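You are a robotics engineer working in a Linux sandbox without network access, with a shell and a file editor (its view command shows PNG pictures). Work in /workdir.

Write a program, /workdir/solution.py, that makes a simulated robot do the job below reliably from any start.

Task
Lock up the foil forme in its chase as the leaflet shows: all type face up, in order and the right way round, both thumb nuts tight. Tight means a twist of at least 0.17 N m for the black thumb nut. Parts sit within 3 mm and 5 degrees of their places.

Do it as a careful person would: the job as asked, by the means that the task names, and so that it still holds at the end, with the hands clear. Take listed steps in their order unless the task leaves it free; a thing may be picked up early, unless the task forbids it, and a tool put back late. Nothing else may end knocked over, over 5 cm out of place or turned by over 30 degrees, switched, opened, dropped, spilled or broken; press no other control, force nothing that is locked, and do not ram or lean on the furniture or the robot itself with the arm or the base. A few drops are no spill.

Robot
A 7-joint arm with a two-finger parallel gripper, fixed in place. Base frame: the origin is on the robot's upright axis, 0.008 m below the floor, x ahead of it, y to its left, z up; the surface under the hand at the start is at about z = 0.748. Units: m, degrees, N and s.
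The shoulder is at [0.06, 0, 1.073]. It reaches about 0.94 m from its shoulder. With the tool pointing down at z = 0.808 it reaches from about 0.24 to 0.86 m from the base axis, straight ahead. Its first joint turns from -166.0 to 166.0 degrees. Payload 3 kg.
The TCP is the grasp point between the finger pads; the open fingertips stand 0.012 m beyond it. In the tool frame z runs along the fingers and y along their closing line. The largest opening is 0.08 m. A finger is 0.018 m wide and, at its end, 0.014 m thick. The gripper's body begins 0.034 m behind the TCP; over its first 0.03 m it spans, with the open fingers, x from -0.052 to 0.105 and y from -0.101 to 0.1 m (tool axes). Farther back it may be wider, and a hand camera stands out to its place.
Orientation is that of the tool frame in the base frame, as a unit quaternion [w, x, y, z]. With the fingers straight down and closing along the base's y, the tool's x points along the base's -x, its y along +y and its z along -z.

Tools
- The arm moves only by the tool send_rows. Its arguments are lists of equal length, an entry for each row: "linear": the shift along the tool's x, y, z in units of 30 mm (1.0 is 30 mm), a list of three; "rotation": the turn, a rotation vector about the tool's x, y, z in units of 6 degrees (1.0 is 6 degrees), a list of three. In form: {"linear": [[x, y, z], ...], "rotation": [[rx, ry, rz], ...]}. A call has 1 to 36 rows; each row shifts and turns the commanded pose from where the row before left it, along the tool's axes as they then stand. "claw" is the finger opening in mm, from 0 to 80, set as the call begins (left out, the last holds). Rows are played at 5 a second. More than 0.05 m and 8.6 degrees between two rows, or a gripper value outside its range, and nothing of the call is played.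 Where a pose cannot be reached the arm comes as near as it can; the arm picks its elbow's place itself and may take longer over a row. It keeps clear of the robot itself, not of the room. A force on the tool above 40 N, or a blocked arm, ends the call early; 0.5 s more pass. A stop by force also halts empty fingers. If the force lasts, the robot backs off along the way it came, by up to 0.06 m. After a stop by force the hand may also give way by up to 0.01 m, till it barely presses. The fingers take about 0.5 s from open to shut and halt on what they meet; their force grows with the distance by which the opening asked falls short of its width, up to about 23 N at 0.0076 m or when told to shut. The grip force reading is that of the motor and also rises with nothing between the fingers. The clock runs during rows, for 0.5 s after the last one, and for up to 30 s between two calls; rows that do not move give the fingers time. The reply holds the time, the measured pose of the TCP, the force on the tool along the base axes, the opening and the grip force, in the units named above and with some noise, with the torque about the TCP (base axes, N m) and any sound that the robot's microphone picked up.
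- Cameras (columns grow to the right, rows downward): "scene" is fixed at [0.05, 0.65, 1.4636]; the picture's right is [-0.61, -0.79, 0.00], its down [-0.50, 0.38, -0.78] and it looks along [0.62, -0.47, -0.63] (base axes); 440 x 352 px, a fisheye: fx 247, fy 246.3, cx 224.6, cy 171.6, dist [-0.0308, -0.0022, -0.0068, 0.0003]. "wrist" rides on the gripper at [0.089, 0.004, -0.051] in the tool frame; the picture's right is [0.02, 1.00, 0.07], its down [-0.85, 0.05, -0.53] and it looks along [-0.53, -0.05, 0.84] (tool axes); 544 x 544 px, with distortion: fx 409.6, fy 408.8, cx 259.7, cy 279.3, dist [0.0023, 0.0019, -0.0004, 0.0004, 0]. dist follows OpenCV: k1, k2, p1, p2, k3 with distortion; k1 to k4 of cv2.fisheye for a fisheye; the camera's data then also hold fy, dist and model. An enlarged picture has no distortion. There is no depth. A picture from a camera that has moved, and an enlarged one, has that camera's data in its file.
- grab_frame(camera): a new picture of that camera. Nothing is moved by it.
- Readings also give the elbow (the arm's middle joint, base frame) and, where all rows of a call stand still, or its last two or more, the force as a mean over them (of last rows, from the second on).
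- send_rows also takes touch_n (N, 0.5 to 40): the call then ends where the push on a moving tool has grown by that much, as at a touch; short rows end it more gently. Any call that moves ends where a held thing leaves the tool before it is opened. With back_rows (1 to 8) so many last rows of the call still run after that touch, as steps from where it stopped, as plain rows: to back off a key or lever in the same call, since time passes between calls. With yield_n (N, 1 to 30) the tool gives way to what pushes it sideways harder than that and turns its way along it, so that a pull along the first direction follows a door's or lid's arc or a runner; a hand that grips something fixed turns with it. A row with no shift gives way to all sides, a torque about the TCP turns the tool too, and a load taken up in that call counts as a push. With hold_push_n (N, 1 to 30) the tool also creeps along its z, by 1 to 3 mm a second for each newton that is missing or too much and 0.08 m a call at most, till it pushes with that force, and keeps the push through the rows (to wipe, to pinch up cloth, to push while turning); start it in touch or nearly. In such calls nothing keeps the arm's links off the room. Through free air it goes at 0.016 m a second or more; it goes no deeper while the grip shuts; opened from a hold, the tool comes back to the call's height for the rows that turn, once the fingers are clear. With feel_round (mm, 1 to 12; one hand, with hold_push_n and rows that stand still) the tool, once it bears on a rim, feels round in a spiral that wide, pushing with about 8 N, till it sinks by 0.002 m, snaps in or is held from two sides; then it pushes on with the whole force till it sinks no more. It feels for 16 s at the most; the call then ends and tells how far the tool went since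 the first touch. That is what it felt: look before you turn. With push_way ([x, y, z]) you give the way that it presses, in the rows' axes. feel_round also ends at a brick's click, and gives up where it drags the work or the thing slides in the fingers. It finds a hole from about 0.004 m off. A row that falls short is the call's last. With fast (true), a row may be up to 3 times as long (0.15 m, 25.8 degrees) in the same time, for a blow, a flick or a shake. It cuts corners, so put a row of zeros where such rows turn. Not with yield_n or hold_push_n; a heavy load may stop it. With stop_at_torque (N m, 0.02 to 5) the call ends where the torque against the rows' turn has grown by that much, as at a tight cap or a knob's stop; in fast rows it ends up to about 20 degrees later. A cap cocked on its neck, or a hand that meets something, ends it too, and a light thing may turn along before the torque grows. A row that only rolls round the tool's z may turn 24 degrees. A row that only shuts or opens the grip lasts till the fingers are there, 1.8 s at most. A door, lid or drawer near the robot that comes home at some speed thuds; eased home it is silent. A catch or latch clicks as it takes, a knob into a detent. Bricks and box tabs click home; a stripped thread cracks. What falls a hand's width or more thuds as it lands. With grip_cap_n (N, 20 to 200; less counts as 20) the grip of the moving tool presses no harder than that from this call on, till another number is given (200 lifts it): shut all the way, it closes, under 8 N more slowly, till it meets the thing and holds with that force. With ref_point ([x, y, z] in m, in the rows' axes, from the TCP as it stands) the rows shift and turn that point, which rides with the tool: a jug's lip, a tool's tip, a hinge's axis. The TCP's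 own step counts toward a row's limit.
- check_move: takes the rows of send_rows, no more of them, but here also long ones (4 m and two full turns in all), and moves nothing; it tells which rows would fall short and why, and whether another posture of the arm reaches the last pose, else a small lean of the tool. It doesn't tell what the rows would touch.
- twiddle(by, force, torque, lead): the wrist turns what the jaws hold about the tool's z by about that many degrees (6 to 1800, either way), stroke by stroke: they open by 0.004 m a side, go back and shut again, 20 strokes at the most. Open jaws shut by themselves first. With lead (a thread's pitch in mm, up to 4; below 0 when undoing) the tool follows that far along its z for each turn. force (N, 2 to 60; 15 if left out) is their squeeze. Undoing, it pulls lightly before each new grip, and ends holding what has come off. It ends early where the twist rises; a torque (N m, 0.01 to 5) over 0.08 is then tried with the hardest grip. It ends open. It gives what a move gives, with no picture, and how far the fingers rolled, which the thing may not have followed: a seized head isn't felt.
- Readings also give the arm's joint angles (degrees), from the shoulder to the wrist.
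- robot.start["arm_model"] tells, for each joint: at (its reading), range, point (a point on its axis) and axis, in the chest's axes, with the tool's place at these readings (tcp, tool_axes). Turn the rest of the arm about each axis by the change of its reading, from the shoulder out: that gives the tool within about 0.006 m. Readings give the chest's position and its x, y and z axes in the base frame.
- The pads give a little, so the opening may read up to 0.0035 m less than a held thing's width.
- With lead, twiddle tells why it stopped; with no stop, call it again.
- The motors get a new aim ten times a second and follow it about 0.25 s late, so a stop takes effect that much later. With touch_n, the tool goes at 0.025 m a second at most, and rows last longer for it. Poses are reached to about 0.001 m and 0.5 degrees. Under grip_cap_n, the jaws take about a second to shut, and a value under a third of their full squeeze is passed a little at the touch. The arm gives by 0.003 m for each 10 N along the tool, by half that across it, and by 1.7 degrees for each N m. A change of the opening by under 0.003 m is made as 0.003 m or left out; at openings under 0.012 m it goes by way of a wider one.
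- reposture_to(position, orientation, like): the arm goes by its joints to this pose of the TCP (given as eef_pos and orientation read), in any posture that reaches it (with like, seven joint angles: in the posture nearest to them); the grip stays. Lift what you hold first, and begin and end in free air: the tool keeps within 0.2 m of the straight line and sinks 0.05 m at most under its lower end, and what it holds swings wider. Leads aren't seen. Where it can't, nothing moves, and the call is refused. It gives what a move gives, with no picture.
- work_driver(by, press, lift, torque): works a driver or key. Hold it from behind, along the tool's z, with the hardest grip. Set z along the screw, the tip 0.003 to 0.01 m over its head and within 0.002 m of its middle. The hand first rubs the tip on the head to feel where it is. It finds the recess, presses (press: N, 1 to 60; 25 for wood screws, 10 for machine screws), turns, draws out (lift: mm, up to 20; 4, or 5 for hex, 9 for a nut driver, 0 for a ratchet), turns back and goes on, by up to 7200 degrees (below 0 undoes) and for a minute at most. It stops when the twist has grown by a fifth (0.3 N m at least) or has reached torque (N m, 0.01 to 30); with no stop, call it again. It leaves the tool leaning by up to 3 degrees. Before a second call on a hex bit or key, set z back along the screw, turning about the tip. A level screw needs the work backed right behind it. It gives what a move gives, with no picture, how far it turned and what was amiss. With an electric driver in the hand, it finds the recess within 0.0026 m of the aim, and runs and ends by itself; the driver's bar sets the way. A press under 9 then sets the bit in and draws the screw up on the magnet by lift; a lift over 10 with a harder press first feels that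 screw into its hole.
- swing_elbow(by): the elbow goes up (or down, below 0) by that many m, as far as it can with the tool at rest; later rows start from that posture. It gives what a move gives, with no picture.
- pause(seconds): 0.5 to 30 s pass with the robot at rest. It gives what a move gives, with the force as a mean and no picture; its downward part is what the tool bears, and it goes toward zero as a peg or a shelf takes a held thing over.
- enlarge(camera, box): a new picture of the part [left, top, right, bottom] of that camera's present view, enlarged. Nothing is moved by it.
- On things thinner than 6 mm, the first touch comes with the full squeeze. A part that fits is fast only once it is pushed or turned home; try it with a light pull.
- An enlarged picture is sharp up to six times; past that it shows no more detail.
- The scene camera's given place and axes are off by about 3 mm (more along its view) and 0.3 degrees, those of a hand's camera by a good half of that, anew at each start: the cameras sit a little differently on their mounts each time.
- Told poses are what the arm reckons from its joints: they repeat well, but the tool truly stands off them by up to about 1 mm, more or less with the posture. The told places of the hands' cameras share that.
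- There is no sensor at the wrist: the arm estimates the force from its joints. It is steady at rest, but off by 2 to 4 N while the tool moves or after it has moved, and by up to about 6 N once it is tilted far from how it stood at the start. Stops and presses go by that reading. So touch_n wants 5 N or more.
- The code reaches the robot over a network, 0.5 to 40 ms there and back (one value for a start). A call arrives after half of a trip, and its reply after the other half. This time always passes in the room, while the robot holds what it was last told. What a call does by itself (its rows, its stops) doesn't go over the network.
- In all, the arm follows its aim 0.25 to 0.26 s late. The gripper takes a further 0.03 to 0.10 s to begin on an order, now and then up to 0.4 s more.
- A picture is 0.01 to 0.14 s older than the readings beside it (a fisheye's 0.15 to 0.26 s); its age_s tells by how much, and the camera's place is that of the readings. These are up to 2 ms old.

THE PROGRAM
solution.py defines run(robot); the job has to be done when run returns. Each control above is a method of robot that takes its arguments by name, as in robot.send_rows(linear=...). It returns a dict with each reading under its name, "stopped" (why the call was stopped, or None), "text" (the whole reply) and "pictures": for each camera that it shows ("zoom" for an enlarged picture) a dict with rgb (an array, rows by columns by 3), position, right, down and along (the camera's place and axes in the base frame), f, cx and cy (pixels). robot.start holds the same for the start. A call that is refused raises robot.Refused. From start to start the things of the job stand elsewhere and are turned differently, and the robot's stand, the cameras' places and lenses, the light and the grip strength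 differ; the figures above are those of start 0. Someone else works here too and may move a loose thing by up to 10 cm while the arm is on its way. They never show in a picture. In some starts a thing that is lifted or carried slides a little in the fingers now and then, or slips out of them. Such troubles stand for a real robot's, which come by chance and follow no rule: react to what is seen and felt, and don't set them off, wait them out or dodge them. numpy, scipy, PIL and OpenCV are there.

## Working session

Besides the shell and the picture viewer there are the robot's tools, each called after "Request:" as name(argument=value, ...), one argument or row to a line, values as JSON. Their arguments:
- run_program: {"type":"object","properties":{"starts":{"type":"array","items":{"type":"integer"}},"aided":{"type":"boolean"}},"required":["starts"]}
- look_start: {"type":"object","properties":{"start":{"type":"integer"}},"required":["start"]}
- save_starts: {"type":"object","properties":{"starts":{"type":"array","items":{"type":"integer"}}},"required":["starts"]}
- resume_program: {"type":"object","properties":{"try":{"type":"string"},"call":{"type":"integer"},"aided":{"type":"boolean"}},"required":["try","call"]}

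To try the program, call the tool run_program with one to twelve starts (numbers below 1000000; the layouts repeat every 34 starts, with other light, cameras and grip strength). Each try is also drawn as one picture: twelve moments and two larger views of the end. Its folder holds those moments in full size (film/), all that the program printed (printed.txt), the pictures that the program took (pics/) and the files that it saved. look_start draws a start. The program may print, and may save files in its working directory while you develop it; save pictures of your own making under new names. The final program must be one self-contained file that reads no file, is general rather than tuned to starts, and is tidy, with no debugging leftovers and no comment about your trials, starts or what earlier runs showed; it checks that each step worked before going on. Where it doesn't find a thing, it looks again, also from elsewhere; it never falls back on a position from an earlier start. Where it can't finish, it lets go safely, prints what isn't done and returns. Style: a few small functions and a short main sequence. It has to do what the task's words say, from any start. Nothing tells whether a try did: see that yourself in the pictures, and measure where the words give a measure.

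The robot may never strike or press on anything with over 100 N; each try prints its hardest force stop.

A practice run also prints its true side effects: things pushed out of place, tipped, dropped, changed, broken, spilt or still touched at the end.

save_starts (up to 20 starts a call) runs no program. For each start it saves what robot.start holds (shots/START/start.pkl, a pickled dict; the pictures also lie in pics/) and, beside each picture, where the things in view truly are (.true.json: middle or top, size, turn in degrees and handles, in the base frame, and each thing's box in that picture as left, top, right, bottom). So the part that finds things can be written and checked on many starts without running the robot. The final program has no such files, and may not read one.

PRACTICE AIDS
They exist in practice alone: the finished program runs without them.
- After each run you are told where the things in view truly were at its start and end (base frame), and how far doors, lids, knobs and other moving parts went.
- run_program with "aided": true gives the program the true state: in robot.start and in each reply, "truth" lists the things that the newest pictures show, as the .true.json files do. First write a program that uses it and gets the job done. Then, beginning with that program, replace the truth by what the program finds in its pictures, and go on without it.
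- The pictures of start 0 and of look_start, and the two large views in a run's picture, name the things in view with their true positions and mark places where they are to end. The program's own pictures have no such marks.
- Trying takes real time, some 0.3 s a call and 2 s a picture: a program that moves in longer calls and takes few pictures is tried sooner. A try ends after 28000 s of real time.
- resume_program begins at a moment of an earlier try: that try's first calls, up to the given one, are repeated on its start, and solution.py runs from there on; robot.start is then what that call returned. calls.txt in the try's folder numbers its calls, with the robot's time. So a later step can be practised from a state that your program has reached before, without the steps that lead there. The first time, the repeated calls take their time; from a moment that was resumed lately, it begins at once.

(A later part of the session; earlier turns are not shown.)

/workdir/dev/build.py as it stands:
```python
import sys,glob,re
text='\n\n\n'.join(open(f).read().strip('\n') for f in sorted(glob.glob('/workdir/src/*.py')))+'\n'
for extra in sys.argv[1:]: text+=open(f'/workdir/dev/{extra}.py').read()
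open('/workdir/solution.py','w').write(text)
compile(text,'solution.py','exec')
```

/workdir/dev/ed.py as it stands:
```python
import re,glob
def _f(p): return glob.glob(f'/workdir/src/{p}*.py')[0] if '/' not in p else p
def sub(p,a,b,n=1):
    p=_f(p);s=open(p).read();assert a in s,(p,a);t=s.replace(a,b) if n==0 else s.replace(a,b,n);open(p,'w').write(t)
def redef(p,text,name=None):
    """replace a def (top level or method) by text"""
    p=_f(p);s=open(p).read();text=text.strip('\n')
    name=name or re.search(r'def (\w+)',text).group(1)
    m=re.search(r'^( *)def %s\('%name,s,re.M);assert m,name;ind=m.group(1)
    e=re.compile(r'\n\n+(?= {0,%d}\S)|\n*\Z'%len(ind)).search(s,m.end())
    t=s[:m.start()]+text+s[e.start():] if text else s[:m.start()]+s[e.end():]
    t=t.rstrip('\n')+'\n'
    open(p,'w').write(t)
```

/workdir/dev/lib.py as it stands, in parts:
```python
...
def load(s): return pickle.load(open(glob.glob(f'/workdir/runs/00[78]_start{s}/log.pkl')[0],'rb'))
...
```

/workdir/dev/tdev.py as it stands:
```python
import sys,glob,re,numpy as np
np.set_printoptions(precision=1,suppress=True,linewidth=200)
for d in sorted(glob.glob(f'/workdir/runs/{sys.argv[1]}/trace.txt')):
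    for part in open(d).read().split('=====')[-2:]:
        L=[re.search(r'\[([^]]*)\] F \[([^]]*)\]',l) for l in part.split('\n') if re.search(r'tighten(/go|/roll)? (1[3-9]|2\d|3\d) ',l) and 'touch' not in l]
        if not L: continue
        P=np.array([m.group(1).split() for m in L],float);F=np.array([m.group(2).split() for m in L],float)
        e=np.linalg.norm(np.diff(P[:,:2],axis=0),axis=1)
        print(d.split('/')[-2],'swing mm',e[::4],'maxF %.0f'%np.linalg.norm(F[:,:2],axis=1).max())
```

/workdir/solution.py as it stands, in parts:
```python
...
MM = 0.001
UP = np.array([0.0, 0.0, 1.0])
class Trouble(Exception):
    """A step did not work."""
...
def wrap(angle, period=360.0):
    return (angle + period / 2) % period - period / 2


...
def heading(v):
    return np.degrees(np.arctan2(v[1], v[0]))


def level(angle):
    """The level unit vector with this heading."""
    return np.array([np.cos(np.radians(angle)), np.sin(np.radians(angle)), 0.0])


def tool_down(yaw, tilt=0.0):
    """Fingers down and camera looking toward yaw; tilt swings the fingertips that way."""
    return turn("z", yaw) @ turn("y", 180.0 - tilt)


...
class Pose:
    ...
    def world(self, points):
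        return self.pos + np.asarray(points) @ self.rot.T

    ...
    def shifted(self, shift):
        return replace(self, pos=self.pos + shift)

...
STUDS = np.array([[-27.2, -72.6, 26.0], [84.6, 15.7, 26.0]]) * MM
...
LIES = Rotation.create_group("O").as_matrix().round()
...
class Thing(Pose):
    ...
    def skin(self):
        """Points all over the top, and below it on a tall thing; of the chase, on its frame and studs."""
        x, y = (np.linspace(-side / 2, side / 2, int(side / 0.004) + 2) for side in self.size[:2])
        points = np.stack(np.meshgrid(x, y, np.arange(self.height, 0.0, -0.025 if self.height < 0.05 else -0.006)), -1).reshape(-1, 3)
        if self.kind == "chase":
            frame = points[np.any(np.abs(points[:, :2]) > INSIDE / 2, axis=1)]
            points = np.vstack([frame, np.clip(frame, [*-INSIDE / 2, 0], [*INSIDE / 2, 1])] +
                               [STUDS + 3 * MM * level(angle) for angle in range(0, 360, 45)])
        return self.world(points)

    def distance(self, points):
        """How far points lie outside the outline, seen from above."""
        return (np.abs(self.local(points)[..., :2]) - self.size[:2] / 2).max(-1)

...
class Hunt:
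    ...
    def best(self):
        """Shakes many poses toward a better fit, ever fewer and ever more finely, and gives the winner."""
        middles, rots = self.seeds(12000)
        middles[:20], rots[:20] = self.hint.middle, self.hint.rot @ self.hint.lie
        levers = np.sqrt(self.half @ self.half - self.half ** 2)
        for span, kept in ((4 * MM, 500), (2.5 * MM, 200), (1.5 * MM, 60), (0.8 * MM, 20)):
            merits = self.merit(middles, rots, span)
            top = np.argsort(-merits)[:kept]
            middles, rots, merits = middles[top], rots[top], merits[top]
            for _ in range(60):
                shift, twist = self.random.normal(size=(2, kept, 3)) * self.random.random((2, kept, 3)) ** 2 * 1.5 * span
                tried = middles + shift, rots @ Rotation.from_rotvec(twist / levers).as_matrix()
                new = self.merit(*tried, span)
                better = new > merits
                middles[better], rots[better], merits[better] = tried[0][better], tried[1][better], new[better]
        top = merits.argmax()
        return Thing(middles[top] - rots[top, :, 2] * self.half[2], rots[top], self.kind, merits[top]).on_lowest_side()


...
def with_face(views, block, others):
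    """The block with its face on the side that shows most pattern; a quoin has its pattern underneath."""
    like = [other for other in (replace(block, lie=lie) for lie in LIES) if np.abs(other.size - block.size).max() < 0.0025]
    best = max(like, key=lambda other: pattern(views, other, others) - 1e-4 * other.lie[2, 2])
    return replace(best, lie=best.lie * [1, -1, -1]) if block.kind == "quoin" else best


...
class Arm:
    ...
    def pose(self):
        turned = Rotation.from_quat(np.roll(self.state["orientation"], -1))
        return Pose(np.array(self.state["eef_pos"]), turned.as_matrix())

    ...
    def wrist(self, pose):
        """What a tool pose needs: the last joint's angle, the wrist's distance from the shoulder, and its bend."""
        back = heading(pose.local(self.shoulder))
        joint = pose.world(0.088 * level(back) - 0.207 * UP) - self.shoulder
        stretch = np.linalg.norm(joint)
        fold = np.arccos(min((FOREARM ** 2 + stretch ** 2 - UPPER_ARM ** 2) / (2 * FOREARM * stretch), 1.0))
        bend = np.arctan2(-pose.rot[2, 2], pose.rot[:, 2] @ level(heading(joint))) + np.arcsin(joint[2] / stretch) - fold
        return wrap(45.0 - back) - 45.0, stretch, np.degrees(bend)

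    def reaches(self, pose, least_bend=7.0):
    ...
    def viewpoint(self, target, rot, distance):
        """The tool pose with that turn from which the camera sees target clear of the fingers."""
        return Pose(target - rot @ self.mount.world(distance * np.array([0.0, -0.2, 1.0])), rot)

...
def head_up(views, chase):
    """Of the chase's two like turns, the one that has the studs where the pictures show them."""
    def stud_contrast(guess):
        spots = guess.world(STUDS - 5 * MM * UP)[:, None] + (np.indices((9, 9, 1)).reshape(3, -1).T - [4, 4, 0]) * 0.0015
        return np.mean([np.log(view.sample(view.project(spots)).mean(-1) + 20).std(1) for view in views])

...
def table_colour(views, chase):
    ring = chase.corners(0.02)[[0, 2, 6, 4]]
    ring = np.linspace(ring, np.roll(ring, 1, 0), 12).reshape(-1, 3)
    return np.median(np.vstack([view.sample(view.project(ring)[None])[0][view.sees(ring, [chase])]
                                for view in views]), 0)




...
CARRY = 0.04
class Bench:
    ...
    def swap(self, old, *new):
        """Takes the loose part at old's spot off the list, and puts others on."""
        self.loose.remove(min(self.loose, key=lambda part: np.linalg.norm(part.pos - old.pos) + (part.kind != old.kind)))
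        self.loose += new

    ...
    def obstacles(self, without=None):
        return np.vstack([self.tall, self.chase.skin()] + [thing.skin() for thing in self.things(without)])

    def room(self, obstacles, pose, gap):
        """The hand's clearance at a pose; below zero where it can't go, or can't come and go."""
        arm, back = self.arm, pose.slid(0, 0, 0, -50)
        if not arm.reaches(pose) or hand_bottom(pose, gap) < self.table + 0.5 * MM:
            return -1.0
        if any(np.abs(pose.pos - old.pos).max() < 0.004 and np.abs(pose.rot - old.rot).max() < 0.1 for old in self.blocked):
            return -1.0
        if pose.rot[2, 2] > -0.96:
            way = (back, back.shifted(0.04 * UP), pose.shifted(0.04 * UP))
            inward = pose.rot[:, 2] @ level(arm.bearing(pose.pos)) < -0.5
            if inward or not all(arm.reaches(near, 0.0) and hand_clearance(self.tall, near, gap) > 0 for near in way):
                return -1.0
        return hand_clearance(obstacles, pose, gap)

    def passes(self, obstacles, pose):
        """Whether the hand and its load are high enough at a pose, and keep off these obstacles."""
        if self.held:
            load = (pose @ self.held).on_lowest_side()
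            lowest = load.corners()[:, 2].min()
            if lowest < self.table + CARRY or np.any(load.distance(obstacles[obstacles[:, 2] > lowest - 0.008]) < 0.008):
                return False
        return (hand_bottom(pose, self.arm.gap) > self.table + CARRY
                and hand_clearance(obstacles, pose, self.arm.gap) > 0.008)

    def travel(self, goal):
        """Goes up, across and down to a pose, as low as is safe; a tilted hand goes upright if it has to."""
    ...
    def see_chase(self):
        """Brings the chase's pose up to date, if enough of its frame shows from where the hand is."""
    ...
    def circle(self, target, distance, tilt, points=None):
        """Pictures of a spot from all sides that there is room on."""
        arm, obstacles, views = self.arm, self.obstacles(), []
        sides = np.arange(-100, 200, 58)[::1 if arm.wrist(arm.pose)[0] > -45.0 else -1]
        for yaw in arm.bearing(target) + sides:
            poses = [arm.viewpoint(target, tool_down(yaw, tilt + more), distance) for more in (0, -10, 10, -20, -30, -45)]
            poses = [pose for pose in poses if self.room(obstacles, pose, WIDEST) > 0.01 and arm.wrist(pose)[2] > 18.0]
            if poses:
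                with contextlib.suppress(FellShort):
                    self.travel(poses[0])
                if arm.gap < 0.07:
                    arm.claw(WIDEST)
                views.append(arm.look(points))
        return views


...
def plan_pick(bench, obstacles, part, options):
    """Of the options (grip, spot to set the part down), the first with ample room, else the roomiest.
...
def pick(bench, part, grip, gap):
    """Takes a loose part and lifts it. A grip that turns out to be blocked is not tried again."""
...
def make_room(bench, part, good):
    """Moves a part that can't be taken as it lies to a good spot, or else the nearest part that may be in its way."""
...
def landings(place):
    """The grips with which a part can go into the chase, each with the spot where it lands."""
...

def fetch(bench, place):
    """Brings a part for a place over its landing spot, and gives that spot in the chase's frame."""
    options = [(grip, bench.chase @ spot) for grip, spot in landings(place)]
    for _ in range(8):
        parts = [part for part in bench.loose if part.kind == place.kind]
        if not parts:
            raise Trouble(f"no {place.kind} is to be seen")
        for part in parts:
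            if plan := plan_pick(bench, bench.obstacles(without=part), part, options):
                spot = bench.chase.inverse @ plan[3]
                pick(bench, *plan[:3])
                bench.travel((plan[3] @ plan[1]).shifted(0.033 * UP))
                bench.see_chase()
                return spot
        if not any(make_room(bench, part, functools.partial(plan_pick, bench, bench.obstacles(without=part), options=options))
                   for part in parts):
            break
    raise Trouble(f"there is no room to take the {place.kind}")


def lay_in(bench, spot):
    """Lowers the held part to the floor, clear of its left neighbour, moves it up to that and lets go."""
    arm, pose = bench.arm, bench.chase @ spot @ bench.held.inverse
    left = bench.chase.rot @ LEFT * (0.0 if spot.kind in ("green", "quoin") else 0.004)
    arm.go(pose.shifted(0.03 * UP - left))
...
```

```bash
cd /workdir && cp -r src bak/s34 && cat > /tmp/e.py <<'E'
import sys;sys.path.insert(0,'/workdir/dev')
from ed import *
sub('a2','''        points = np.stack(np.meshgrid(x, y, np.arange(self.height, 0.0, -0.025 if self.height < 0.05 else -0.006)), -1).reshape(-1, 3)
''','''        z = np.arange(self.height, 0.0, -0.025 if self.height < 0.05 else -0.006)
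        points = np.stack(np.meshgrid(x, y, z), -1).reshape(-1, 3)
''')
sub('b4','''                shift, twist = self.random.normal(size=(2, kept, 3)) * self.random.random((2, kept, 3)) ** 2 * 1.5 * span
''','''                shift, twist = self.random.normal(0.0, self.random.random((2, kept, 3)) ** 2 * 1.5 * span)
''')
sub('b4','''    like = [other for other in (replace(block, lie=lie) for lie in LIES) if np.abs(other.size - block.size).max() < 0.0025]
''','''    turned = (replace(block, lie=lie) for lie in LIES)
    like = [other for other in turned if np.abs(other.size - block.size).max() < 0.0025]
''')
sub('c_','''        bend = np.arctan2(-pose.rot[2, 2], pose.rot[:, 2] @ level(heading(joint))) + np.arcsin(joint[2] / stretch) - fold
        return wrap(45.0 - back) - 45.0, stretch, np.degrees(bend)
''','''        dip = np.arctan2(-pose.rot[2, 2], pose.rot[:, 2] @ level(heading(joint)))
        return wrap(45.0 - back) - 45.0, stretch, np.degrees(dip + np.arcsin(joint[2] / stretch) - fold)
''')
sub('d_','''    def stud_contrast(guess):
        spots = guess.world(STUDS - 5 * MM * UP)[:, None] + (np.indices((9, 9, 1)).reshape(3, -1).T - [4, 4, 0]) * 0.0015
''','''    patch = (np.indices((9, 9, 1)).reshape(3, -1).T - [4, 4, 0]) * 1.5 * MM

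    def stud_contrast(guess):
        spots = guess.world(STUDS - 5 * MM * UP)[:, None] + patch
''')
sub('d_','''                                for view in views]), 0)
''','''                                for view in views]), 0)
''')
sub('e_','''        self.loose.remove(min(self.loose, key=lambda part: np.linalg.norm(part.pos - old.pos) + (part.kind != old.kind)))
''','''        self.loose.remove(min(self.loose, key=lambda part: (part.kind != old.kind, np.linalg.norm(part.pos - old.pos))))
''')
sub('e_','''        if any(np.abs(pose.pos - old.pos).max() < 0.004 and np.abs(pose.rot - old.rot).max() < 0.1 for old in self.blocked):
''','''        if any(np.abs(pose.pos - old.pos).max() < 0.004 and np.abs(pose.rot - old.rot).max() < 0.1
               for old in self.blocked):
''')
sub('e_','''            if lowest < self.table + CARRY or np.any(load.distance(obstacles[obstacles[:, 2] > lowest - 0.008]) < 0.008):
''','''            high = obstacles[obstacles[:, 2] > lowest - 0.008]
            if lowest < self.table + CARRY or np.any(load.distance(high) < 0.008):
''')
sub('e_','''            poses = [arm.viewpoint(target, tool_down(yaw, tilt + more), distance) for more in (0, -10, 10, -20, -30, -45)]
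''','''            poses = [arm.viewpoint(target, tool_down(yaw, tilt + more), distance)
                     for more in (0, -10, 10, -20, -30, -45)]
''')
redef('g_','''
def fetch(bench, place):
    """Brings a part for a place over its landing spot, and gives that spot in the chase's frame."""
    options = [(grip, bench.chase @ spot) for grip, spot in landings(place)]

    def take(part, lying):
        return plan_pick(bench, bench.obstacles(without=part), lying, options)

    for _ in range(8):
        parts = [part for part in bench.loose if part.kind == place.kind]
        if not parts:
            raise Trouble(f"no {place.kind} is to be seen")
        for part in parts:
            if plan := take(part, part):
                twin, grip, gap, spot = plan
                landing = bench.chase.inverse @ spot
                pick(bench, twin, grip, gap)
                bench.travel((spot @ grip).shifted(0.033 * UP))
                bench.see_chase()
                return landing
        if not any(make_room(bench, part, functools.partial(take, part)) for part in parts):
            break
    raise Trouble(f"there is no room to take the {place.kind}")
''')
E
python /tmp/e.py && python dev/build.py && awk 'length>120' solution.py; time python dev/sim.py 4 11 30 | cut -c1-900
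```

```text
s4 n20 t1841 cpu31 1:lift(rule t10>0 202mm) | 2:lift(peace t30>30 116mm) | 3:lift(level t30>30 167mm) | 4:lift(rule t18>15 96mm) RAKE(enter by green t42 lean44 60mm 0.945>0.906) lift(green t0>0 68mm) RAKE(enter by green t42 lean44 60mm 0.945>0.906) lift(flower t0>0 113mm) RAKE(enter by green t30 lean24 138mm 0.906>0.827) lift(enter t15>15 73mm) | 6:RAKE(reglet by green t15 lean44 144mm 0.919>0.829) lift(reglet t15>15 253mm) | 11:lift(two t0>0 9mm) | 14:RAKE(green by green t42 lean24 135mm 0.914>0.831) | 15:lift(green t15>15 136mm)
s11 n20 t1541 cpu6 0:lift(red t15>15 77mm) | 13:lift(rule t10>0 75mm) | 14:drag(green t15 30mm) | 17:lift(quoin t30>30 99mm)
s30 n20 t1517 cpu6 0:drag(red t15 30mm) | 12:lift(flower t0>0 18mm)
real	0m31.903s
user	0m42.531s
sys	0m0.616s
```

```bash
cd /workdir && python dev/build.py trace && sed -i 's#tighten(/go|/roll)? #tighten(/go|/roll|/roll_to)? #' dev/tdev.py
```

```text
(no output)
```

Request:
run_program(
  starts=[4,28,29,24,25,26,12,31,32,33,47,56],
)

```text
start 4: the program ran to its end; ended at 2231 s after 1176 calls; force stops 0; side effects: none; picture: runs/034_start4/film.png
truly, at the start (base frame, m): steel chase middle [0.609, 0.376, 0.751], turned -77.0 degrees; red head furniture middle [0.74, 0.164, 0.744], turned 165.0 degrees; beech reglet middle [0.491, 0.828, 0.744], turned 173.0 degrees; green furniture middle [0.738, 0.628, 0.744], turned -32.0 degrees; green furniture middle [0.796, -0.108, 0.744], turned -149.0 degrees; brass rule middle [0.632, 0.626, 0.749], turned -70.0 degrees; brass rule middle [0.756, 0.401, 0.749], turned -62.0 degrees; peace character type middle [0.711, 0.556, 0.749], turned -137.0 degrees; level character type middle [0.464, 0.727, 0.749], turned -167.0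 degrees; enter character type middle [0.656, 0.733, 0.749], turned 31.0 degrees; exit character type middle [0.796, 0.049, 0.749], turned -156.0 degrees; flower ornament middle [0.525, 0.64, 0.749], turned -22.0 degrees; figure seven type middle [0.468, 0.594, 0.749], turned 10.0 degrees; figure two type middle [0.593, -0.033, 0.749], turned 41.0 degrees; figure nought type middle [0.62, 0.202, 0.749], turned 106.0 degrees; figure two type middle [0.562, 0.193, 0.749], turned -4.0 degrees
truly, at the end (base frame, m): steel chase middle [0.609, 0.377, 0.751], turned -77.0 degrees; red head furniture middle [0.679, 0.422, 0.752], turned -77.0 degrees; beech reglet middle [0.618, 0.408, 0.752], turned -77.0 degrees; green furniture middle [0.637, 0.326, 0.752], turned 13.0 degrees; green furniture middle [0.56, 0.394, 0.752], turned -77.0 degrees; brass rule middle [0.577, 0.398, 0.757], turned 103.0 degrees; brass rule middle [0.665, 0.419, 0.757], turned 103.0 degrees; peace character type middle [0.629, 0.466, 0.757], turned -77.0 degrees; level character type middle [0.637, 0.431, 0.757], turned -77.0 degrees; enter character type middle [0.645, 0.396, 0.757], turned -77.0 degrees; exit character type middle [0.654, 0.361, 0.757], turned -77.0 degrees; flower ornament middle [0.611, 0.347, 0.757], turned 103.0 degrees; figure seven type middle [0.59, 0.435, 0.757], turned -77.0 degrees; figure two type middle [0.605, 0.371, 0.757], turned -77.0 degrees; figure nought type middle [0.6, 0.392, 0.757], turned -77.0 degrees; figure two type middle [0.595, 0.414, 0.757], turned -77.0 degrees

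start 28: the program ran to its end; ended at 2282 s after 1318 calls; force stops 0; side effects: none; picture: runs/034_start28/film.png
truly, at the start (base frame, m): steel chase middle [0.55, 0.418, 0.752], turned 139.0 degrees; red head furniture middle [0.791, 0.178, 0.745], turned -107.0 degrees; beech reglet middle [0.328, 0.678, 0.745], turned 128.0 degrees; green furniture middle [0.12, 0.798, 0.745], turned 162.0 degrees; green furniture middle [0.738, 0.02, 0.745], turned -12.0 degrees; brass rule middle [0.473, 0.65, 0.751], turned 131.0 degrees; brass rule middle [0.701, 0.33, 0.751], turned 38.0 degrees; peace character type middle [0.245, 0.513, 0.751], turned 149.0 degrees; level character type middle [0.434, 0.24, 0.751], turned 172.0 degrees; enter character type middle [0.674, 0.215, 0.751], turned 102.0 degrees; exit character type middle [0.206, 0.591, 0.751], turned 95.0 degrees; flower ornament middle [0.305, 0.597, 0.751], turned -20.0 degrees; figure two type middle [0.74, 0.251, 0.751], turned -66.0 degrees; figure nought type middle [0.661, 0.107, 0.751], turned 72.0 degrees; flower ornament middle [0.547, 0.112, 0.751], turned 168.0 degrees; wedge quoin middle [0.342, 0.355, 0.745], turned -27.0 degrees
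truly, at the end (base frame, m): steel chase middle [0.55, 0.417, 0.752], turned 139.0 degrees; red head furniture middle [0.519, 0.34, 0.753], turned -41.0 degrees; beech reglet middle [0.561, 0.387, 0.753], turned 139.0 degrees; green furniture middle [0.6, 0.432, 0.753], turned -41.0 degrees; green furniture middle [0.498, 0.443, 0.753], turned 49.0 degrees; brass rule middle [0.588, 0.419, 0.759], turned 139.0 degrees; brass rule middle [0.529, 0.351, 0.759], turned 139.0 degrees; peace character type middle [0.586, 0.334, 0.759], turned 139.0 degrees; level character type middle [0.559, 0.357, 0.759], turned 139.0 degrees; enter character type middle [0.531, 0.381, 0.759], turned 139.0 degrees; exit character type middle [0.504, 0.405, 0.759], turned 139.0 degrees; flower ornament middle [0.531, 0.441, 0.759], turned -41.0 degrees; figure seven type middle [0.599, 0.381, 0.759], turned 139.0 degrees; figure two type middle [0.55, 0.425, 0.759], turned 139.0 degrees; figure nought type middle [0.566, 0.41, 0.759], turned 139.0 degrees; figure two type middle [0.583, 0.396, 0.759], turned 139.0 degrees

start 29: the program ran to its end; ended at 1736 s after 936 calls; force stops 0; side effects: none; picture: runs/034_start29/film.png
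truly, at the start (base frame, m): steel chase middle [0.408, 0.385, 0.756], turned -43.0 degrees; red head furniture middle [0.091, 0.793, 0.749], turned -174.0 degrees; beech reglet middle [0.638, 0.434, 0.749], turned 111.0 degrees; green furniture middle [0.214, 0.66, 0.749], turned -46.0 degrees; green furniture middle [0.703, 0.137, 0.749], turned -64.0 degrees; brass rule middle [0.43, 0.566, 0.754], turned 120.0 degrees; brass rule middle [0.62, 0.346, 0.754], turned -54.0 degrees; peace character type middle [0.563, 0.064, 0.754], turned 107.0 degrees; level character type middle [0.541, 0.211, 0.754], turned -91.0 degrees; enter character type middle [0.177, 0.406, 0.754], turned 134.0 degrees; exit character type middle [0.506, 0.262, 0.754], turned -147.0 degrees; flower ornament middle [0.51, 0.154, 0.754], turned -154.0 degrees; figure seven type middle [0.781, 0.347, 0.754], turned -113.0 degrees; figure two type middle [0.095, 0.472, 0.754], turned -9.0 degrees; figure nought type middle [0.298, 0.574, 0.754], turned 87.0 degrees; figure two type middle [0.025, 0.531, 0.754], turned -119.0 degrees
truly, at the end (base frame, m): steel chase middle [0.409, 0.385, 0.756], turned -43.0 degrees; red head furniture middle [0.442, 0.462, 0.757], turned 137.0 degrees; beech reglet middle [0.399, 0.416, 0.757], turned -43.0 degrees; green furniture middle [0.358, 0.372, 0.757], turned 137.0 degrees; green furniture middle [0.46, 0.358, 0.757], turned -133.0 degrees; brass rule middle [0.37, 0.385, 0.762], turned -43.0 degrees; brass rule middle [0.432, 0.451, 0.762], turned 137.0 degrees; peace character type middle [0.376, 0.47, 0.762], turned -43.0 degrees; level character type middle [0.403, 0.446, 0.762], turned -43.0 degrees; enter character type middle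 [0.429, 0.421, 0.762], turned -43.0 degrees; exit character type middle [0.455, 0.396, 0.762], turned -43.0 degrees; flower ornament middle [0.427, 0.361, 0.762], turned 137.0 degrees; figure seven type middle [0.361, 0.423, 0.762], turned -43.0 degrees; figure two type middle [0.409, 0.378, 0.762], turned -43.0 degrees; figure nought type middle [0.393, 0.393, 0.762], turned -43.0 degrees; figure two type middle [0.377, 0.408, 0.762], turned -43.0 degrees

start 24: the program ran to its end; ended at 1802 s after 1006 calls; force stops 0; side effects: none; picture: runs/034_start24/film.png
truly, at the start (base frame, m): steel chase middle [0.605, 0.235, 0.758], turned -93.0 degrees; red head furniture middle [0.654, 0.436, 0.751], turned 104.0 degrees; beech reglet middle [0.298, 0.64, 0.751], turned 18.0 degrees; green furniture middle [0.746, -0.084, 0.751], turned -50.0 degrees; green furniture middle [0.503, -0.271, 0.751], turned -111.0 degrees; brass rule middle [0.538, 0.612, 0.757], turned 44.0 degrees; brass rule middle [0.646, -0.026, 0.757], turned -51.0 degrees; peace character type middle [0.283, 0.493, 0.757], turned 26.0 degrees; level character type middle [0.381, 0.511, 0.757], turned -161.0 degrees; enter character type middle [0.428, -0.044, 0.757], turned -105.0 degrees; exit character type middle [0.582, -0.121, 0.757], turned -148.0 degrees; flower ornament middle [0.347, 0.405, 0.757], turned 59.0 degrees; figure seven type middle [0.428, 0.172, 0.757], turned 9.0 degrees; figure two type middle [0.416, -0.173, 0.757], turned 16.0 degrees; figure nought type middle [0.463, 0.348, 0.757], turned 147.0 degrees; figure two type middle [0.52, -0.069, 0.757], turned 100.0 degrees
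truly, at the end (base frame, m): steel chase middle [0.605, 0.234, 0.758], turned -93.0 degrees; red head furniture middle [0.686, 0.258, 0.759], turned 87.0 degrees; beech reglet middle [0.623, 0.261, 0.759], turned -93.0 degrees; green furniture middle [0.618, 0.177, 0.759], turned -3.0 degrees; green furniture middle [0.563, 0.265, 0.759], turned 87.0 degrees; brass rule middle [0.581, 0.264, 0.765], turned -93.0 degrees; brass rule middle [0.671, 0.259, 0.765], turned 87.0 degrees; peace character type middle [0.65, 0.314, 0.765], turned -93.0 degrees; level character type middle [0.648, 0.278, 0.765], turned -93.0 degrees; enter character type middle [0.646, 0.242, 0.765], turned -93.0 degrees; exit character type middle [0.644, 0.206, 0.765], turned -93.0 degrees; flower ornament middle [0.598, 0.204, 0.765], turned -93.0 degrees; figure seven type middle [0.604, 0.295, 0.765], turned -93.0 degrees; figure two type middle [0.6, 0.229, 0.765], turned -93.0 degrees; figure nought type middle [0.601, 0.251, 0.765], turned -93.0 degrees; figure two type middle [0.602, 0.273, 0.765], turned -93.0 degrees

start 25: the program ran to its end; ended at 2384 s after 1363 calls; force stops 0; side effects: none; picture: runs/034_start25/film.png
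truly, at the start (base frame, m): steel chase middle [0.454, 0.397, 0.752], turned -38.0 degrees; red head furniture middle [0.786, 0.232, 0.745], turned -9.0 degrees; green furniture middle [0.675, 0.046, 0.745], turned 119.0 degrees; green furniture middle [0.414, 0.743, 0.745], turned 145.0 degrees; brass rule middle [0.435, 0.63, 0.751], turned 132.0 degrees; brass rule middle [0.707, 0.303, 0.751], turned -128.0 degrees; peace character type middle [0.662, 0.377, 0.751], turned 57.0 degrees; level character type middle [0.284, 0.51, 0.751], turned 140.0 degrees; enter character type middle [0.753, 0.141, 0.751], turned 23.0 degrees; exit character type middle [0.537, 0.242, 0.751], turned 84.0 degrees; flower ornament middle [0.266, 0.415, 0.751], turned -159.0 degrees; figure seven type middle [0.452, 0.217, 0.751], turned 15.0 degrees; figure two type middle [0.314, 0.614, 0.751], turned -39.0 degrees; figure nought type middle [0.216, 0.633, 0.751], turned -123.0 degrees; figure two type middle [0.122, 0.576, 0.751], turned -100.0 degrees; flower ornament middle [0.741, 0.061, 0.751], turned 169.0 degrees
truly, at the end (base frame, m): steel chase middle [0.454, 0.396, 0.752], turned -37.0 degrees; red head furniture middle [0.48, 0.476, 0.753], turned 143.0 degrees; beech reglet middle [0.442, 0.426, 0.753], turned 143.0 degrees; green furniture middle [0.405, 0.378, 0.753], turned -38.0 degrees; green furniture middle [0.508, 0.374, 0.753], turned 52.0 degrees; brass rule middle [0.416, 0.392, 0.759], turned -37.0 degrees; brass rule middle [0.471, 0.464, 0.759], turned 143.0 degrees; peace character type middle [0.413, 0.478, 0.759], turned -37.0 degrees; level character type middle [0.442, 0.456, 0.759], turned -37.0 degrees; enter character type middle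 [0.471, 0.434, 0.759], turned -37.0 degrees; exit character type middle [0.499, 0.412, 0.759], turned -37.0 degrees; flower ornament middle [0.383, 0.444, 0.759], turned 143.0 degrees; figure seven type middle [0.403, 0.429, 0.759], turned -37.0 degrees; figure two type middle [0.42, 0.416, 0.759], turned -37.0 degrees; figure nought type middle [0.438, 0.402, 0.759], turned 143.0 degrees; figure two type middle [0.455, 0.389, 0.759], turned -37.0 degrees

start 26: the program ran to its end; ended at 1924 s after 1052 calls; force stops 0; side effects: none; picture: runs/034_start26/film.png
truly, at the start (base frame, m): steel chase middle [0.435, 0.51, 0.756], turned -50.0 degrees; red head furniture middle [0.634, 0.571, 0.749], turned 7.0 degrees; beech reglet middle [0.336, 0.81, 0.749], turned 129.0 degrees; green furniture middle [0.047, 0.807, 0.749], turned 128.0 degrees; green furniture middle [0.738, 0.414, 0.749], turned -131.0 degrees; brass rule middle [0.488, 0.66, 0.755], turned -47.0 degrees; brass rule middle [0.765, 0.109, 0.755], turned -150.0 degrees; peace character type middle [0.257, 0.657, 0.755], turned 9.0 degrees; level character type middle [0.279, 0.587, 0.755], turned 67.0 degrees; enter character type middle [0.249, 0.464, 0.755], turned -105.0 degrees; exit character type middle [0.647, 0.446, 0.755], turned 125.0 degrees; flower ornament middle [0.627, 0.237, 0.755], turned 128.0 degrees; figure seven type middle [0.592, 0.384, 0.755], turned -177.0 degrees; figure nought type middle [0.467, 0.313, 0.755], turned -15.0 degrees; figure two type middle [0.521, 0.307, 0.755], turned 157.0 degrees; wedge quoin middle [0.158, 0.7, 0.749], turned 33.0 degrees
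truly, at the end (base frame, m): steel chase middle [0.435, 0.51, 0.756], turned -50.0 degrees; red head furniture middle [0.477, 0.582, 0.757], turned 130.0 degrees; beech reglet middle [0.429, 0.542, 0.757], turned -50.0 degrees; green furniture middle [0.482, 0.476, 0.757], turned 40.0 degrees; green furniture middle [0.383, 0.503, 0.757], turned -50.0 degrees; brass rule middle [0.397, 0.515, 0.763], turned -50.0 degrees; brass rule middle [0.466, 0.572, 0.763], turned 130.0 degrees; peace character type middle [0.413, 0.598, 0.763], turned -50.0 degrees; level character type middle [0.436, 0.571, 0.763], turned -50.0 degrees; enter character type middle [0.459, 0.543, 0.763], turned -50.0 degrees; exit character type middle [0.482, 0.515, 0.763], turned -50.0 degrees; flower ornament middle [0.45, 0.484, 0.763], turned -50.0 degrees; figure seven type middle [0.392, 0.553, 0.763], turned -50.0 degrees; figure two type middle [0.434, 0.503, 0.763], turned -50.0 degrees; figure nought type middle [0.42, 0.52, 0.763], turned 130.0 degrees; figure two type middle [0.406, 0.536, 0.763], turned -50.0 degrees

start 12: the program ran to its end; ended at 1681 s after 917 calls; force stops 0; side effects: none; picture: runs/034_start12/film.png
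truly, at the start (base frame, m): steel chase middle [0.413, 0.49, 0.752], turned -37.0 degrees; red head furniture middle [-0.02, 0.74, 0.745], turned -90.0 degrees; beech reglet middle [0.247, 0.833, 0.745], turned -179.0 degrees; green furniture middle [0.508, 0.606, 0.745], turned -36.0 degrees; green furniture middle [0.71, 0.228, 0.745], turned -123.0 degrees; brass rule middle [0.338, 0.659, 0.75], turned 57.0 degrees; brass rule middle [0.573, 0.64, 0.75], turned 154.0 degrees; peace character type middle [0.584, 0.284, 0.75], turned -10.0 degrees; level character type middle [0.528, 0.222, 0.75], turned -28.0 degrees; enter character type middle [0.08, 0.728, 0.75], turned -148.0 degrees; exit character type middle [0.647, 0.35, 0.75], turned -117.0 degrees; flower ornament middle [0.082, 0.59, 0.75], turned -81.0 degrees; figure seven type middle [0.149, 0.671, 0.75], turned -76.0 degrees; figure two type middle [0.24, 0.621, 0.75], turned -77.0 degrees; figure nought type middle [0.226, 0.538, 0.75], turned -113.0 degrees; figure two type middle [0.549, 0.421, 0.75], turned -125.0 degrees
truly, at the end (base frame, m): steel chase middle [0.413, 0.489, 0.752], turned -37.0 degrees; red head furniture middle [0.439, 0.569, 0.753], turned 143.0 degrees; beech reglet middle [0.401, 0.519, 0.753], turned 143.0 degrees; green furniture middle [0.468, 0.468, 0.753], turned -127.0 degrees; green furniture middle [0.364, 0.471, 0.753], turned 143.0 degrees; brass rule middle [0.43, 0.557, 0.758], turned -37.0 degrees; brass rule middle [0.375, 0.485, 0.758], turned 143.0 degrees; peace character type middle [0.372, 0.571, 0.758], turned -37.0 degrees; level character type middle [0.401, 0.549, 0.758], turned -37.0 degrees; enter character type middle [0.429, 0.527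, 0.758], turned -37.0 degrees; exit character type middle [0.458, 0.505, 0.758], turned -37.0 degrees; flower ornament middle [0.434, 0.467, 0.758], turned 143.0 degrees; figure seven type middle [0.362, 0.522, 0.758], turned -37.0 degrees; figure two type middle [0.379, 0.509, 0.758], turned -37.0 degrees; figure nought type middle [0.397, 0.495, 0.758], turned 143.0 degrees; figure two type middle [0.414, 0.482, 0.758], turned -37.0 degrees

start 31: the program ran to its end; ended at 2187 s after 1212 calls; force stops 0; side effects: none; picture: runs/034_start31/film.png
truly, at the start (base frame, m): steel chase middle [0.28, 0.532, 0.748], turned -34.0 degrees; red head furniture middle [0.113, 0.835, 0.741], turned -17.0 degrees; beech reglet middle [0.495, 0.575, 0.741], turned 156.0 degrees; green furniture middle [-0.104, 0.804, 0.741], turned -53.0 degrees; green furniture middle [0.504, 0.248, 0.741], turned -60.0 degrees; brass rule middle [0.292, 0.688, 0.746], turned 152.0 degrees; brass rule middle [0.536, 0.369, 0.746], turned -11.0 degrees; peace character type middle [-0.033, 0.567, 0.746], turned -75.0 degrees; level character type middle [0.109, 0.757, 0.746], turned -13.0 degrees; enter character type middle [0.445, 0.186, 0.746], turned 20.0 degrees; exit character type middle [0.071, 0.657, 0.746], turned -134.0 degrees; flower ornament middle [0.638, 0.307, 0.746], turned 104.0 degrees; figure two type middle [0.167, 0.644, 0.746], turned 100.0 degrees; figure nought type middle [0.431, 0.333, 0.746], turned 124.0 degrees; figure two type middle [0.463, 0.473, 0.746], turned 36.0 degrees; flower ornament middle [0.288, 0.304, 0.746], turned -112.0 degrees
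truly, at the end (base frame, m): steel chase middle [0.28, 0.532, 0.748], turned -34.0 degrees; red head furniture middle [0.303, 0.612, 0.749], turned -34.0 degrees; beech reglet middle [0.267, 0.561, 0.749], turned -34.0 degrees; green furniture middle [0.232, 0.511, 0.749], turned -34.0 degrees; green furniture middle [0.336, 0.513, 0.749], turned -125.0 degrees; brass rule middle [0.243, 0.526, 0.754], turned -34.0 degrees; brass rule middle [0.294, 0.6, 0.754], turned 146.0 degrees; peace character type middle [0.236, 0.611, 0.754], turned -34.0 degrees; level character type middle [0.266, 0.591, 0.754], turned -34.0 degrees; enter character type middle [0.295, 0.57, 0.754], turned -34.0 degrees; exit character type middle [0.325, 0.55, 0.754], turned -34.0 degrees; flower ornament middle [0.302, 0.511, 0.754], turned -34.0 degrees; figure seven type middle [0.227, 0.562, 0.754], turned -34.0 degrees; figure two type middle [0.245, 0.55, 0.754], turned -34.0 degrees; figure nought type middle [0.264, 0.537, 0.754], turned -34.0 degrees; figure two type middle [0.282, 0.525, 0.754], turned -34.0 degrees

start 32: the program ran to its end; ended at 1932 s after 1082 calls; force stops 0; side effects: none; picture: runs/034_start32/film.png
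truly, at the start (base frame, m): steel chase middle [0.505, 0.415, 0.754], turned 179.0 degrees; red head furniture middle [0.115, 0.64, 0.747], turned -61.0 degrees; beech reglet middle [0.411, 0.673, 0.747], turned 147.0 degrees; green furniture middle [0.739, 0.265, 0.747], turned 140.0 degrees; green furniture middle [0.621, 0.013, 0.747], turned -6.0 degrees; brass rule middle [0.326, 0.689, 0.752], turned -43.0 degrees; brass rule middle [0.655, 0.238, 0.752], turned 159.0 degrees; peace character type middle [0.252, 0.414, 0.752], turned -18.0 degrees; level character type middle [0.239, 0.679, 0.752], turned -161.0 degrees; enter character type middle [0.413, 0.579, 0.752], turned 33.0 degrees; exit character type middle [0.289, 0.589, 0.752], turned -162.0 degrees; flower ornament middle [0.534, 0.076, 0.752], turned 0.0 degrees; figure seven type middle [0.609, 0.129, 0.752], turned 152.0 degrees; figure two type middle [0.779, 0.123, 0.752], turned -40.0 degrees; figure nought type middle [0.557, 0.217, 0.752], turned 115.0 degrees; figure two type middle [0.164, 0.528, 0.752], turned 16.0 degrees
truly, at the end (base frame, m): steel chase middle [0.505, 0.415, 0.754], turned 179.0 degrees; red head furniture middle [0.532, 0.336, 0.755], turned -1.0 degrees; beech reglet middle [0.532, 0.399, 0.755], turned 179.0 degrees; green furniture middle [0.448, 0.4, 0.755], turned 89.0 degrees; green furniture middle [0.533, 0.459, 0.755], turned -1.0 degrees; brass rule middle [0.533, 0.441, 0.76], turned -1.0 degrees; brass rule middle [0.532, 0.351, 0.76], turned 179.0 degrees; peace character type middle [0.586, 0.374, 0.76], turned 179.0 degrees; level character type middle [0.55, 0.374, 0.76], turned 179.0 degrees; enter character type middle [0.514, 0.375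, 0.76], turned 179.0 degrees; exit character type middle [0.478, 0.375, 0.76], turned 179.0 degrees; flower ornament middle [0.59, 0.419, 0.76], turned 179.0 degrees; figure seven type middle [0.565, 0.419, 0.76], turned 179.0 degrees; figure two type middle [0.499, 0.42, 0.76], turned 179.0 degrees; figure nought type middle [0.521, 0.42, 0.76], turned 179.0 degrees; figure two type middle [0.543, 0.42, 0.76], turned 179.0 degrees

start 33: the program ran to its end; ended at 2316 s after 1304 calls; force stops 0; side effects: none; picture: runs/034_start33/film.png
truly, at the start (base frame, m): steel chase middle [0.285, 0.482, 0.746], turned -32.0 degrees; red head furniture middle [0.114, 0.746, 0.739], turned 69.0 degrees; beech reglet middle [0.607, 0.443, 0.739], turned -158.0 degrees; green furniture middle [0.012, 0.806, 0.739], turned -116.0 degrees; green furniture middle [0.443, 0.273, 0.739], turned -112.0 degrees; brass rule middle [0.289, 0.653, 0.745], turned 141.0 degrees; brass rule middle [0.671, 0.292, 0.745], turned 169.0 degrees; peace character type middle [0.092, 0.572, 0.745], turned -111.0 degrees; level character type middle [0.491, 0.382, 0.745], turned 46.0 degrees; enter character type middle [0.583, 0.251, 0.745], turned 6.0 degrees; exit character type middle [0.558, 0.335, 0.745], turned -15.0 degrees; flower ornament middle [0.372, 0.255, 0.745], turned -40.0 degrees; figure seven type middle [0.115, 0.487, 0.745], turned 47.0 degrees; figure two type middle [-0.04, 0.706, 0.745], turned 167.0 degrees; figure nought type middle [-0.104, 0.628, 0.745], turned 36.0 degrees; figure two type middle [0.019, 0.616, 0.745], turned 39.0 degrees
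truly, at the end (base frame, m): steel chase middle [0.286, 0.481, 0.746], turned -32.0 degrees; red head furniture middle [0.304, 0.563, 0.747], turned -32.0 degrees; beech reglet middle [0.27, 0.51, 0.747], turned -32.0 degrees; green furniture middle [0.341, 0.465, 0.747], turned -122.0 degrees; green furniture middle [0.239, 0.459, 0.747], turned 148.0 degrees; brass rule middle [0.248, 0.474, 0.753], turned -32.0 degrees; brass rule middle [0.296, 0.55, 0.753], turned -32.0 degrees; peace character type middle [0.237, 0.559, 0.753], turned -32.0 degrees; level character type middle [0.268, 0.54, 0.753], turned -32.0 degrees; enter character type middle [0.298, 0.521, 0.753], turned -32.0 degrees; exit character type middle [0.329, 0.502, 0.753], turned -32.0 degrees; flower ornament middle [0.21, 0.523, 0.753], turned 148.0 degrees; figure seven type middle [0.231, 0.509, 0.753], turned -32.0 degrees; figure two type middle [0.287, 0.474, 0.753], turned -32.0 degrees; figure nought type middle [0.268, 0.486, 0.753], turned 148.0 degrees; figure two type middle [0.25, 0.498, 0.753], turned -32.0 degrees

start 47: the program ran to its end; ended at 1866 s after 1027 calls; force stops 0; side effects: none; picture: runs/034_start47/film.png
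truly, at the start (base frame, m): steel chase middle [0.552, 0.473, 0.748], turned 128.0 degrees; red head furniture middle [0.77, 0.254, 0.741], turned -84.0 degrees; beech reglet middle [0.291, 0.83, 0.741], turned 124.0 degrees; green furniture middle [0.171, 0.787, 0.741], turned 42.0 degrees; green furniture middle [0.773, -0.022, 0.741], turned -3.0 degrees; brass rule middle [0.427, 0.773, 0.747], turned -73.0 degrees; brass rule middle [0.66, 0.274, 0.747], turned 143.0 degrees; peace character type middle [0.38, 0.278, 0.747], turned -123.0 degrees; level character type middle [0.212, 0.57, 0.747], turned -123.0 degrees; enter character type middle [0.351, 0.586, 0.747], turned 28.0 degrees; exit character type middle [0.735, 0.164, 0.747], turned -174.0 degrees; flower ornament middle [0.474, 0.096, 0.747], turned 86.0 degrees; figure seven type middle [0.251, 0.619, 0.747], turned -71.0 degrees; figure two type middle [0.3, 0.71, 0.747], turned -80.0 degrees; figure nought type middle [0.565, 0.143, 0.747], turned -89.0 degrees; figure two type middle [0.315, 0.517, 0.747], turned -126.0 degrees
truly, at the end (base frame, m): steel chase middle [0.552, 0.473, 0.748], turned 128.0 degrees; red head furniture middle [0.507, 0.403, 0.749], turned 128.0 degrees; beech reglet middle [0.557, 0.441, 0.749], turned -52.0 degrees; green furniture middle [0.604, 0.478, 0.749], turned -52.0 degrees; green furniture middle [0.505, 0.508, 0.749], turned 38.0 degrees; brass rule middle [0.59, 0.467, 0.755], turned -52.0 degrees; brass rule middle [0.519, 0.412, 0.755], turned 128.0 degrees; peace character type middle [0.571, 0.384, 0.755], turned 128.0 degrees; level character type middle [0.549, 0.412, 0.755], turned 128.0 degrees; enter character type middle [0.527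, 0.441, 0.755], turned 128.0 degrees; exit character type middle [0.505, 0.469, 0.755], turned 128.0 degrees; flower ornament middle [0.609, 0.408, 0.755], turned 128.0 degrees; figure seven type middle [0.594, 0.428, 0.755], turned 128.0 degrees; figure two type middle [0.58, 0.446, 0.755], turned 128.0 degrees; figure nought type middle [0.567, 0.463, 0.755], turned -52.0 degrees; figure two type middle [0.553, 0.48, 0.755], turned 128.0 degrees

start 56: the program ran to its end; ended at 2032 s after 1157 calls; force stops 0; side effects: none; picture: runs/034_start56/film.png
truly, at the start (base frame, m): steel chase middle [0.471, 0.344, 0.762], turned -60.0 degrees; red head furniture middle [0.714, 0.198, 0.755], turned 110.0 degrees; beech reglet middle [0.463, 0.651, 0.755], turned -54.0 degrees; green furniture middle [0.753, -0.024, 0.755], turned 135.0 degrees; green furniture middle [0.404, 0.618, 0.755], turned 123.0 degrees; brass rule middle [0.328, 0.59, 0.76], turned 131.0 degrees; brass rule middle [0.638, -0.102, 0.76], turned -171.0 degrees; peace character type middle [0.283, 0.313, 0.76], turned -133.0 degrees; level character type middle [0.285, 0.528, 0.76], turned 63.0 degrees; enter character type middle [0.685, 0.137, 0.76], turned 1.0 degrees; exit character type middle [0.22, 0.604, 0.76], turned -22.0 degrees; flower ornament middle [0.571, 0.204, 0.76], turned -14.0 degrees; figure seven type middle [0.615, 0.134, 0.76], turned 6.0 degrees; figure two type middle [0.421, 0.492, 0.76], turned -18.0 degrees; figure nought type middle [0.518, 0.01, 0.76], turned 104.0 degrees; figure two type middle [0.202, 0.488, 0.76], turned 105.0 degrees
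truly, at the end (base frame, m): steel chase middle [0.471, 0.344, 0.762], turned -60.0 degrees; red head furniture middle [0.526, 0.407, 0.763], turned -60.0 degrees; beech reglet middle [0.471, 0.376, 0.763], turned 120.0 degrees; green furniture middle [0.513, 0.303, 0.763], turned 30.0 degrees; green furniture middle [0.419, 0.346, 0.763], turned -60.0 degrees; brass rule middle [0.513, 0.4, 0.768], turned -60.0 degrees; brass rule middle [0.435, 0.355, 0.768], turned 120.0 degrees; peace character type middle [0.465, 0.435, 0.768], turned -60.0 degrees; level character type middle [0.483, 0.403, 0.768], turned -60.0 degrees; enter character type middle [0.501, 0.372, 0.768], turned -60.0 degrees; exit character type middle [0.519, 0.341, 0.768], turned -60.0 degrees; flower ornament middle [0.482, 0.315, 0.768], turned 120.0 degrees; figure seven type middle [0.436, 0.394, 0.768], turned -60.0 degrees; figure two type middle [0.469, 0.337, 0.768], turned -60.0 degrees; figure nought type middle [0.458, 0.356, 0.768], turned -60.0 degrees; figure two type middle [0.447, 0.375, 0.768], turned -60.0 degrees
```

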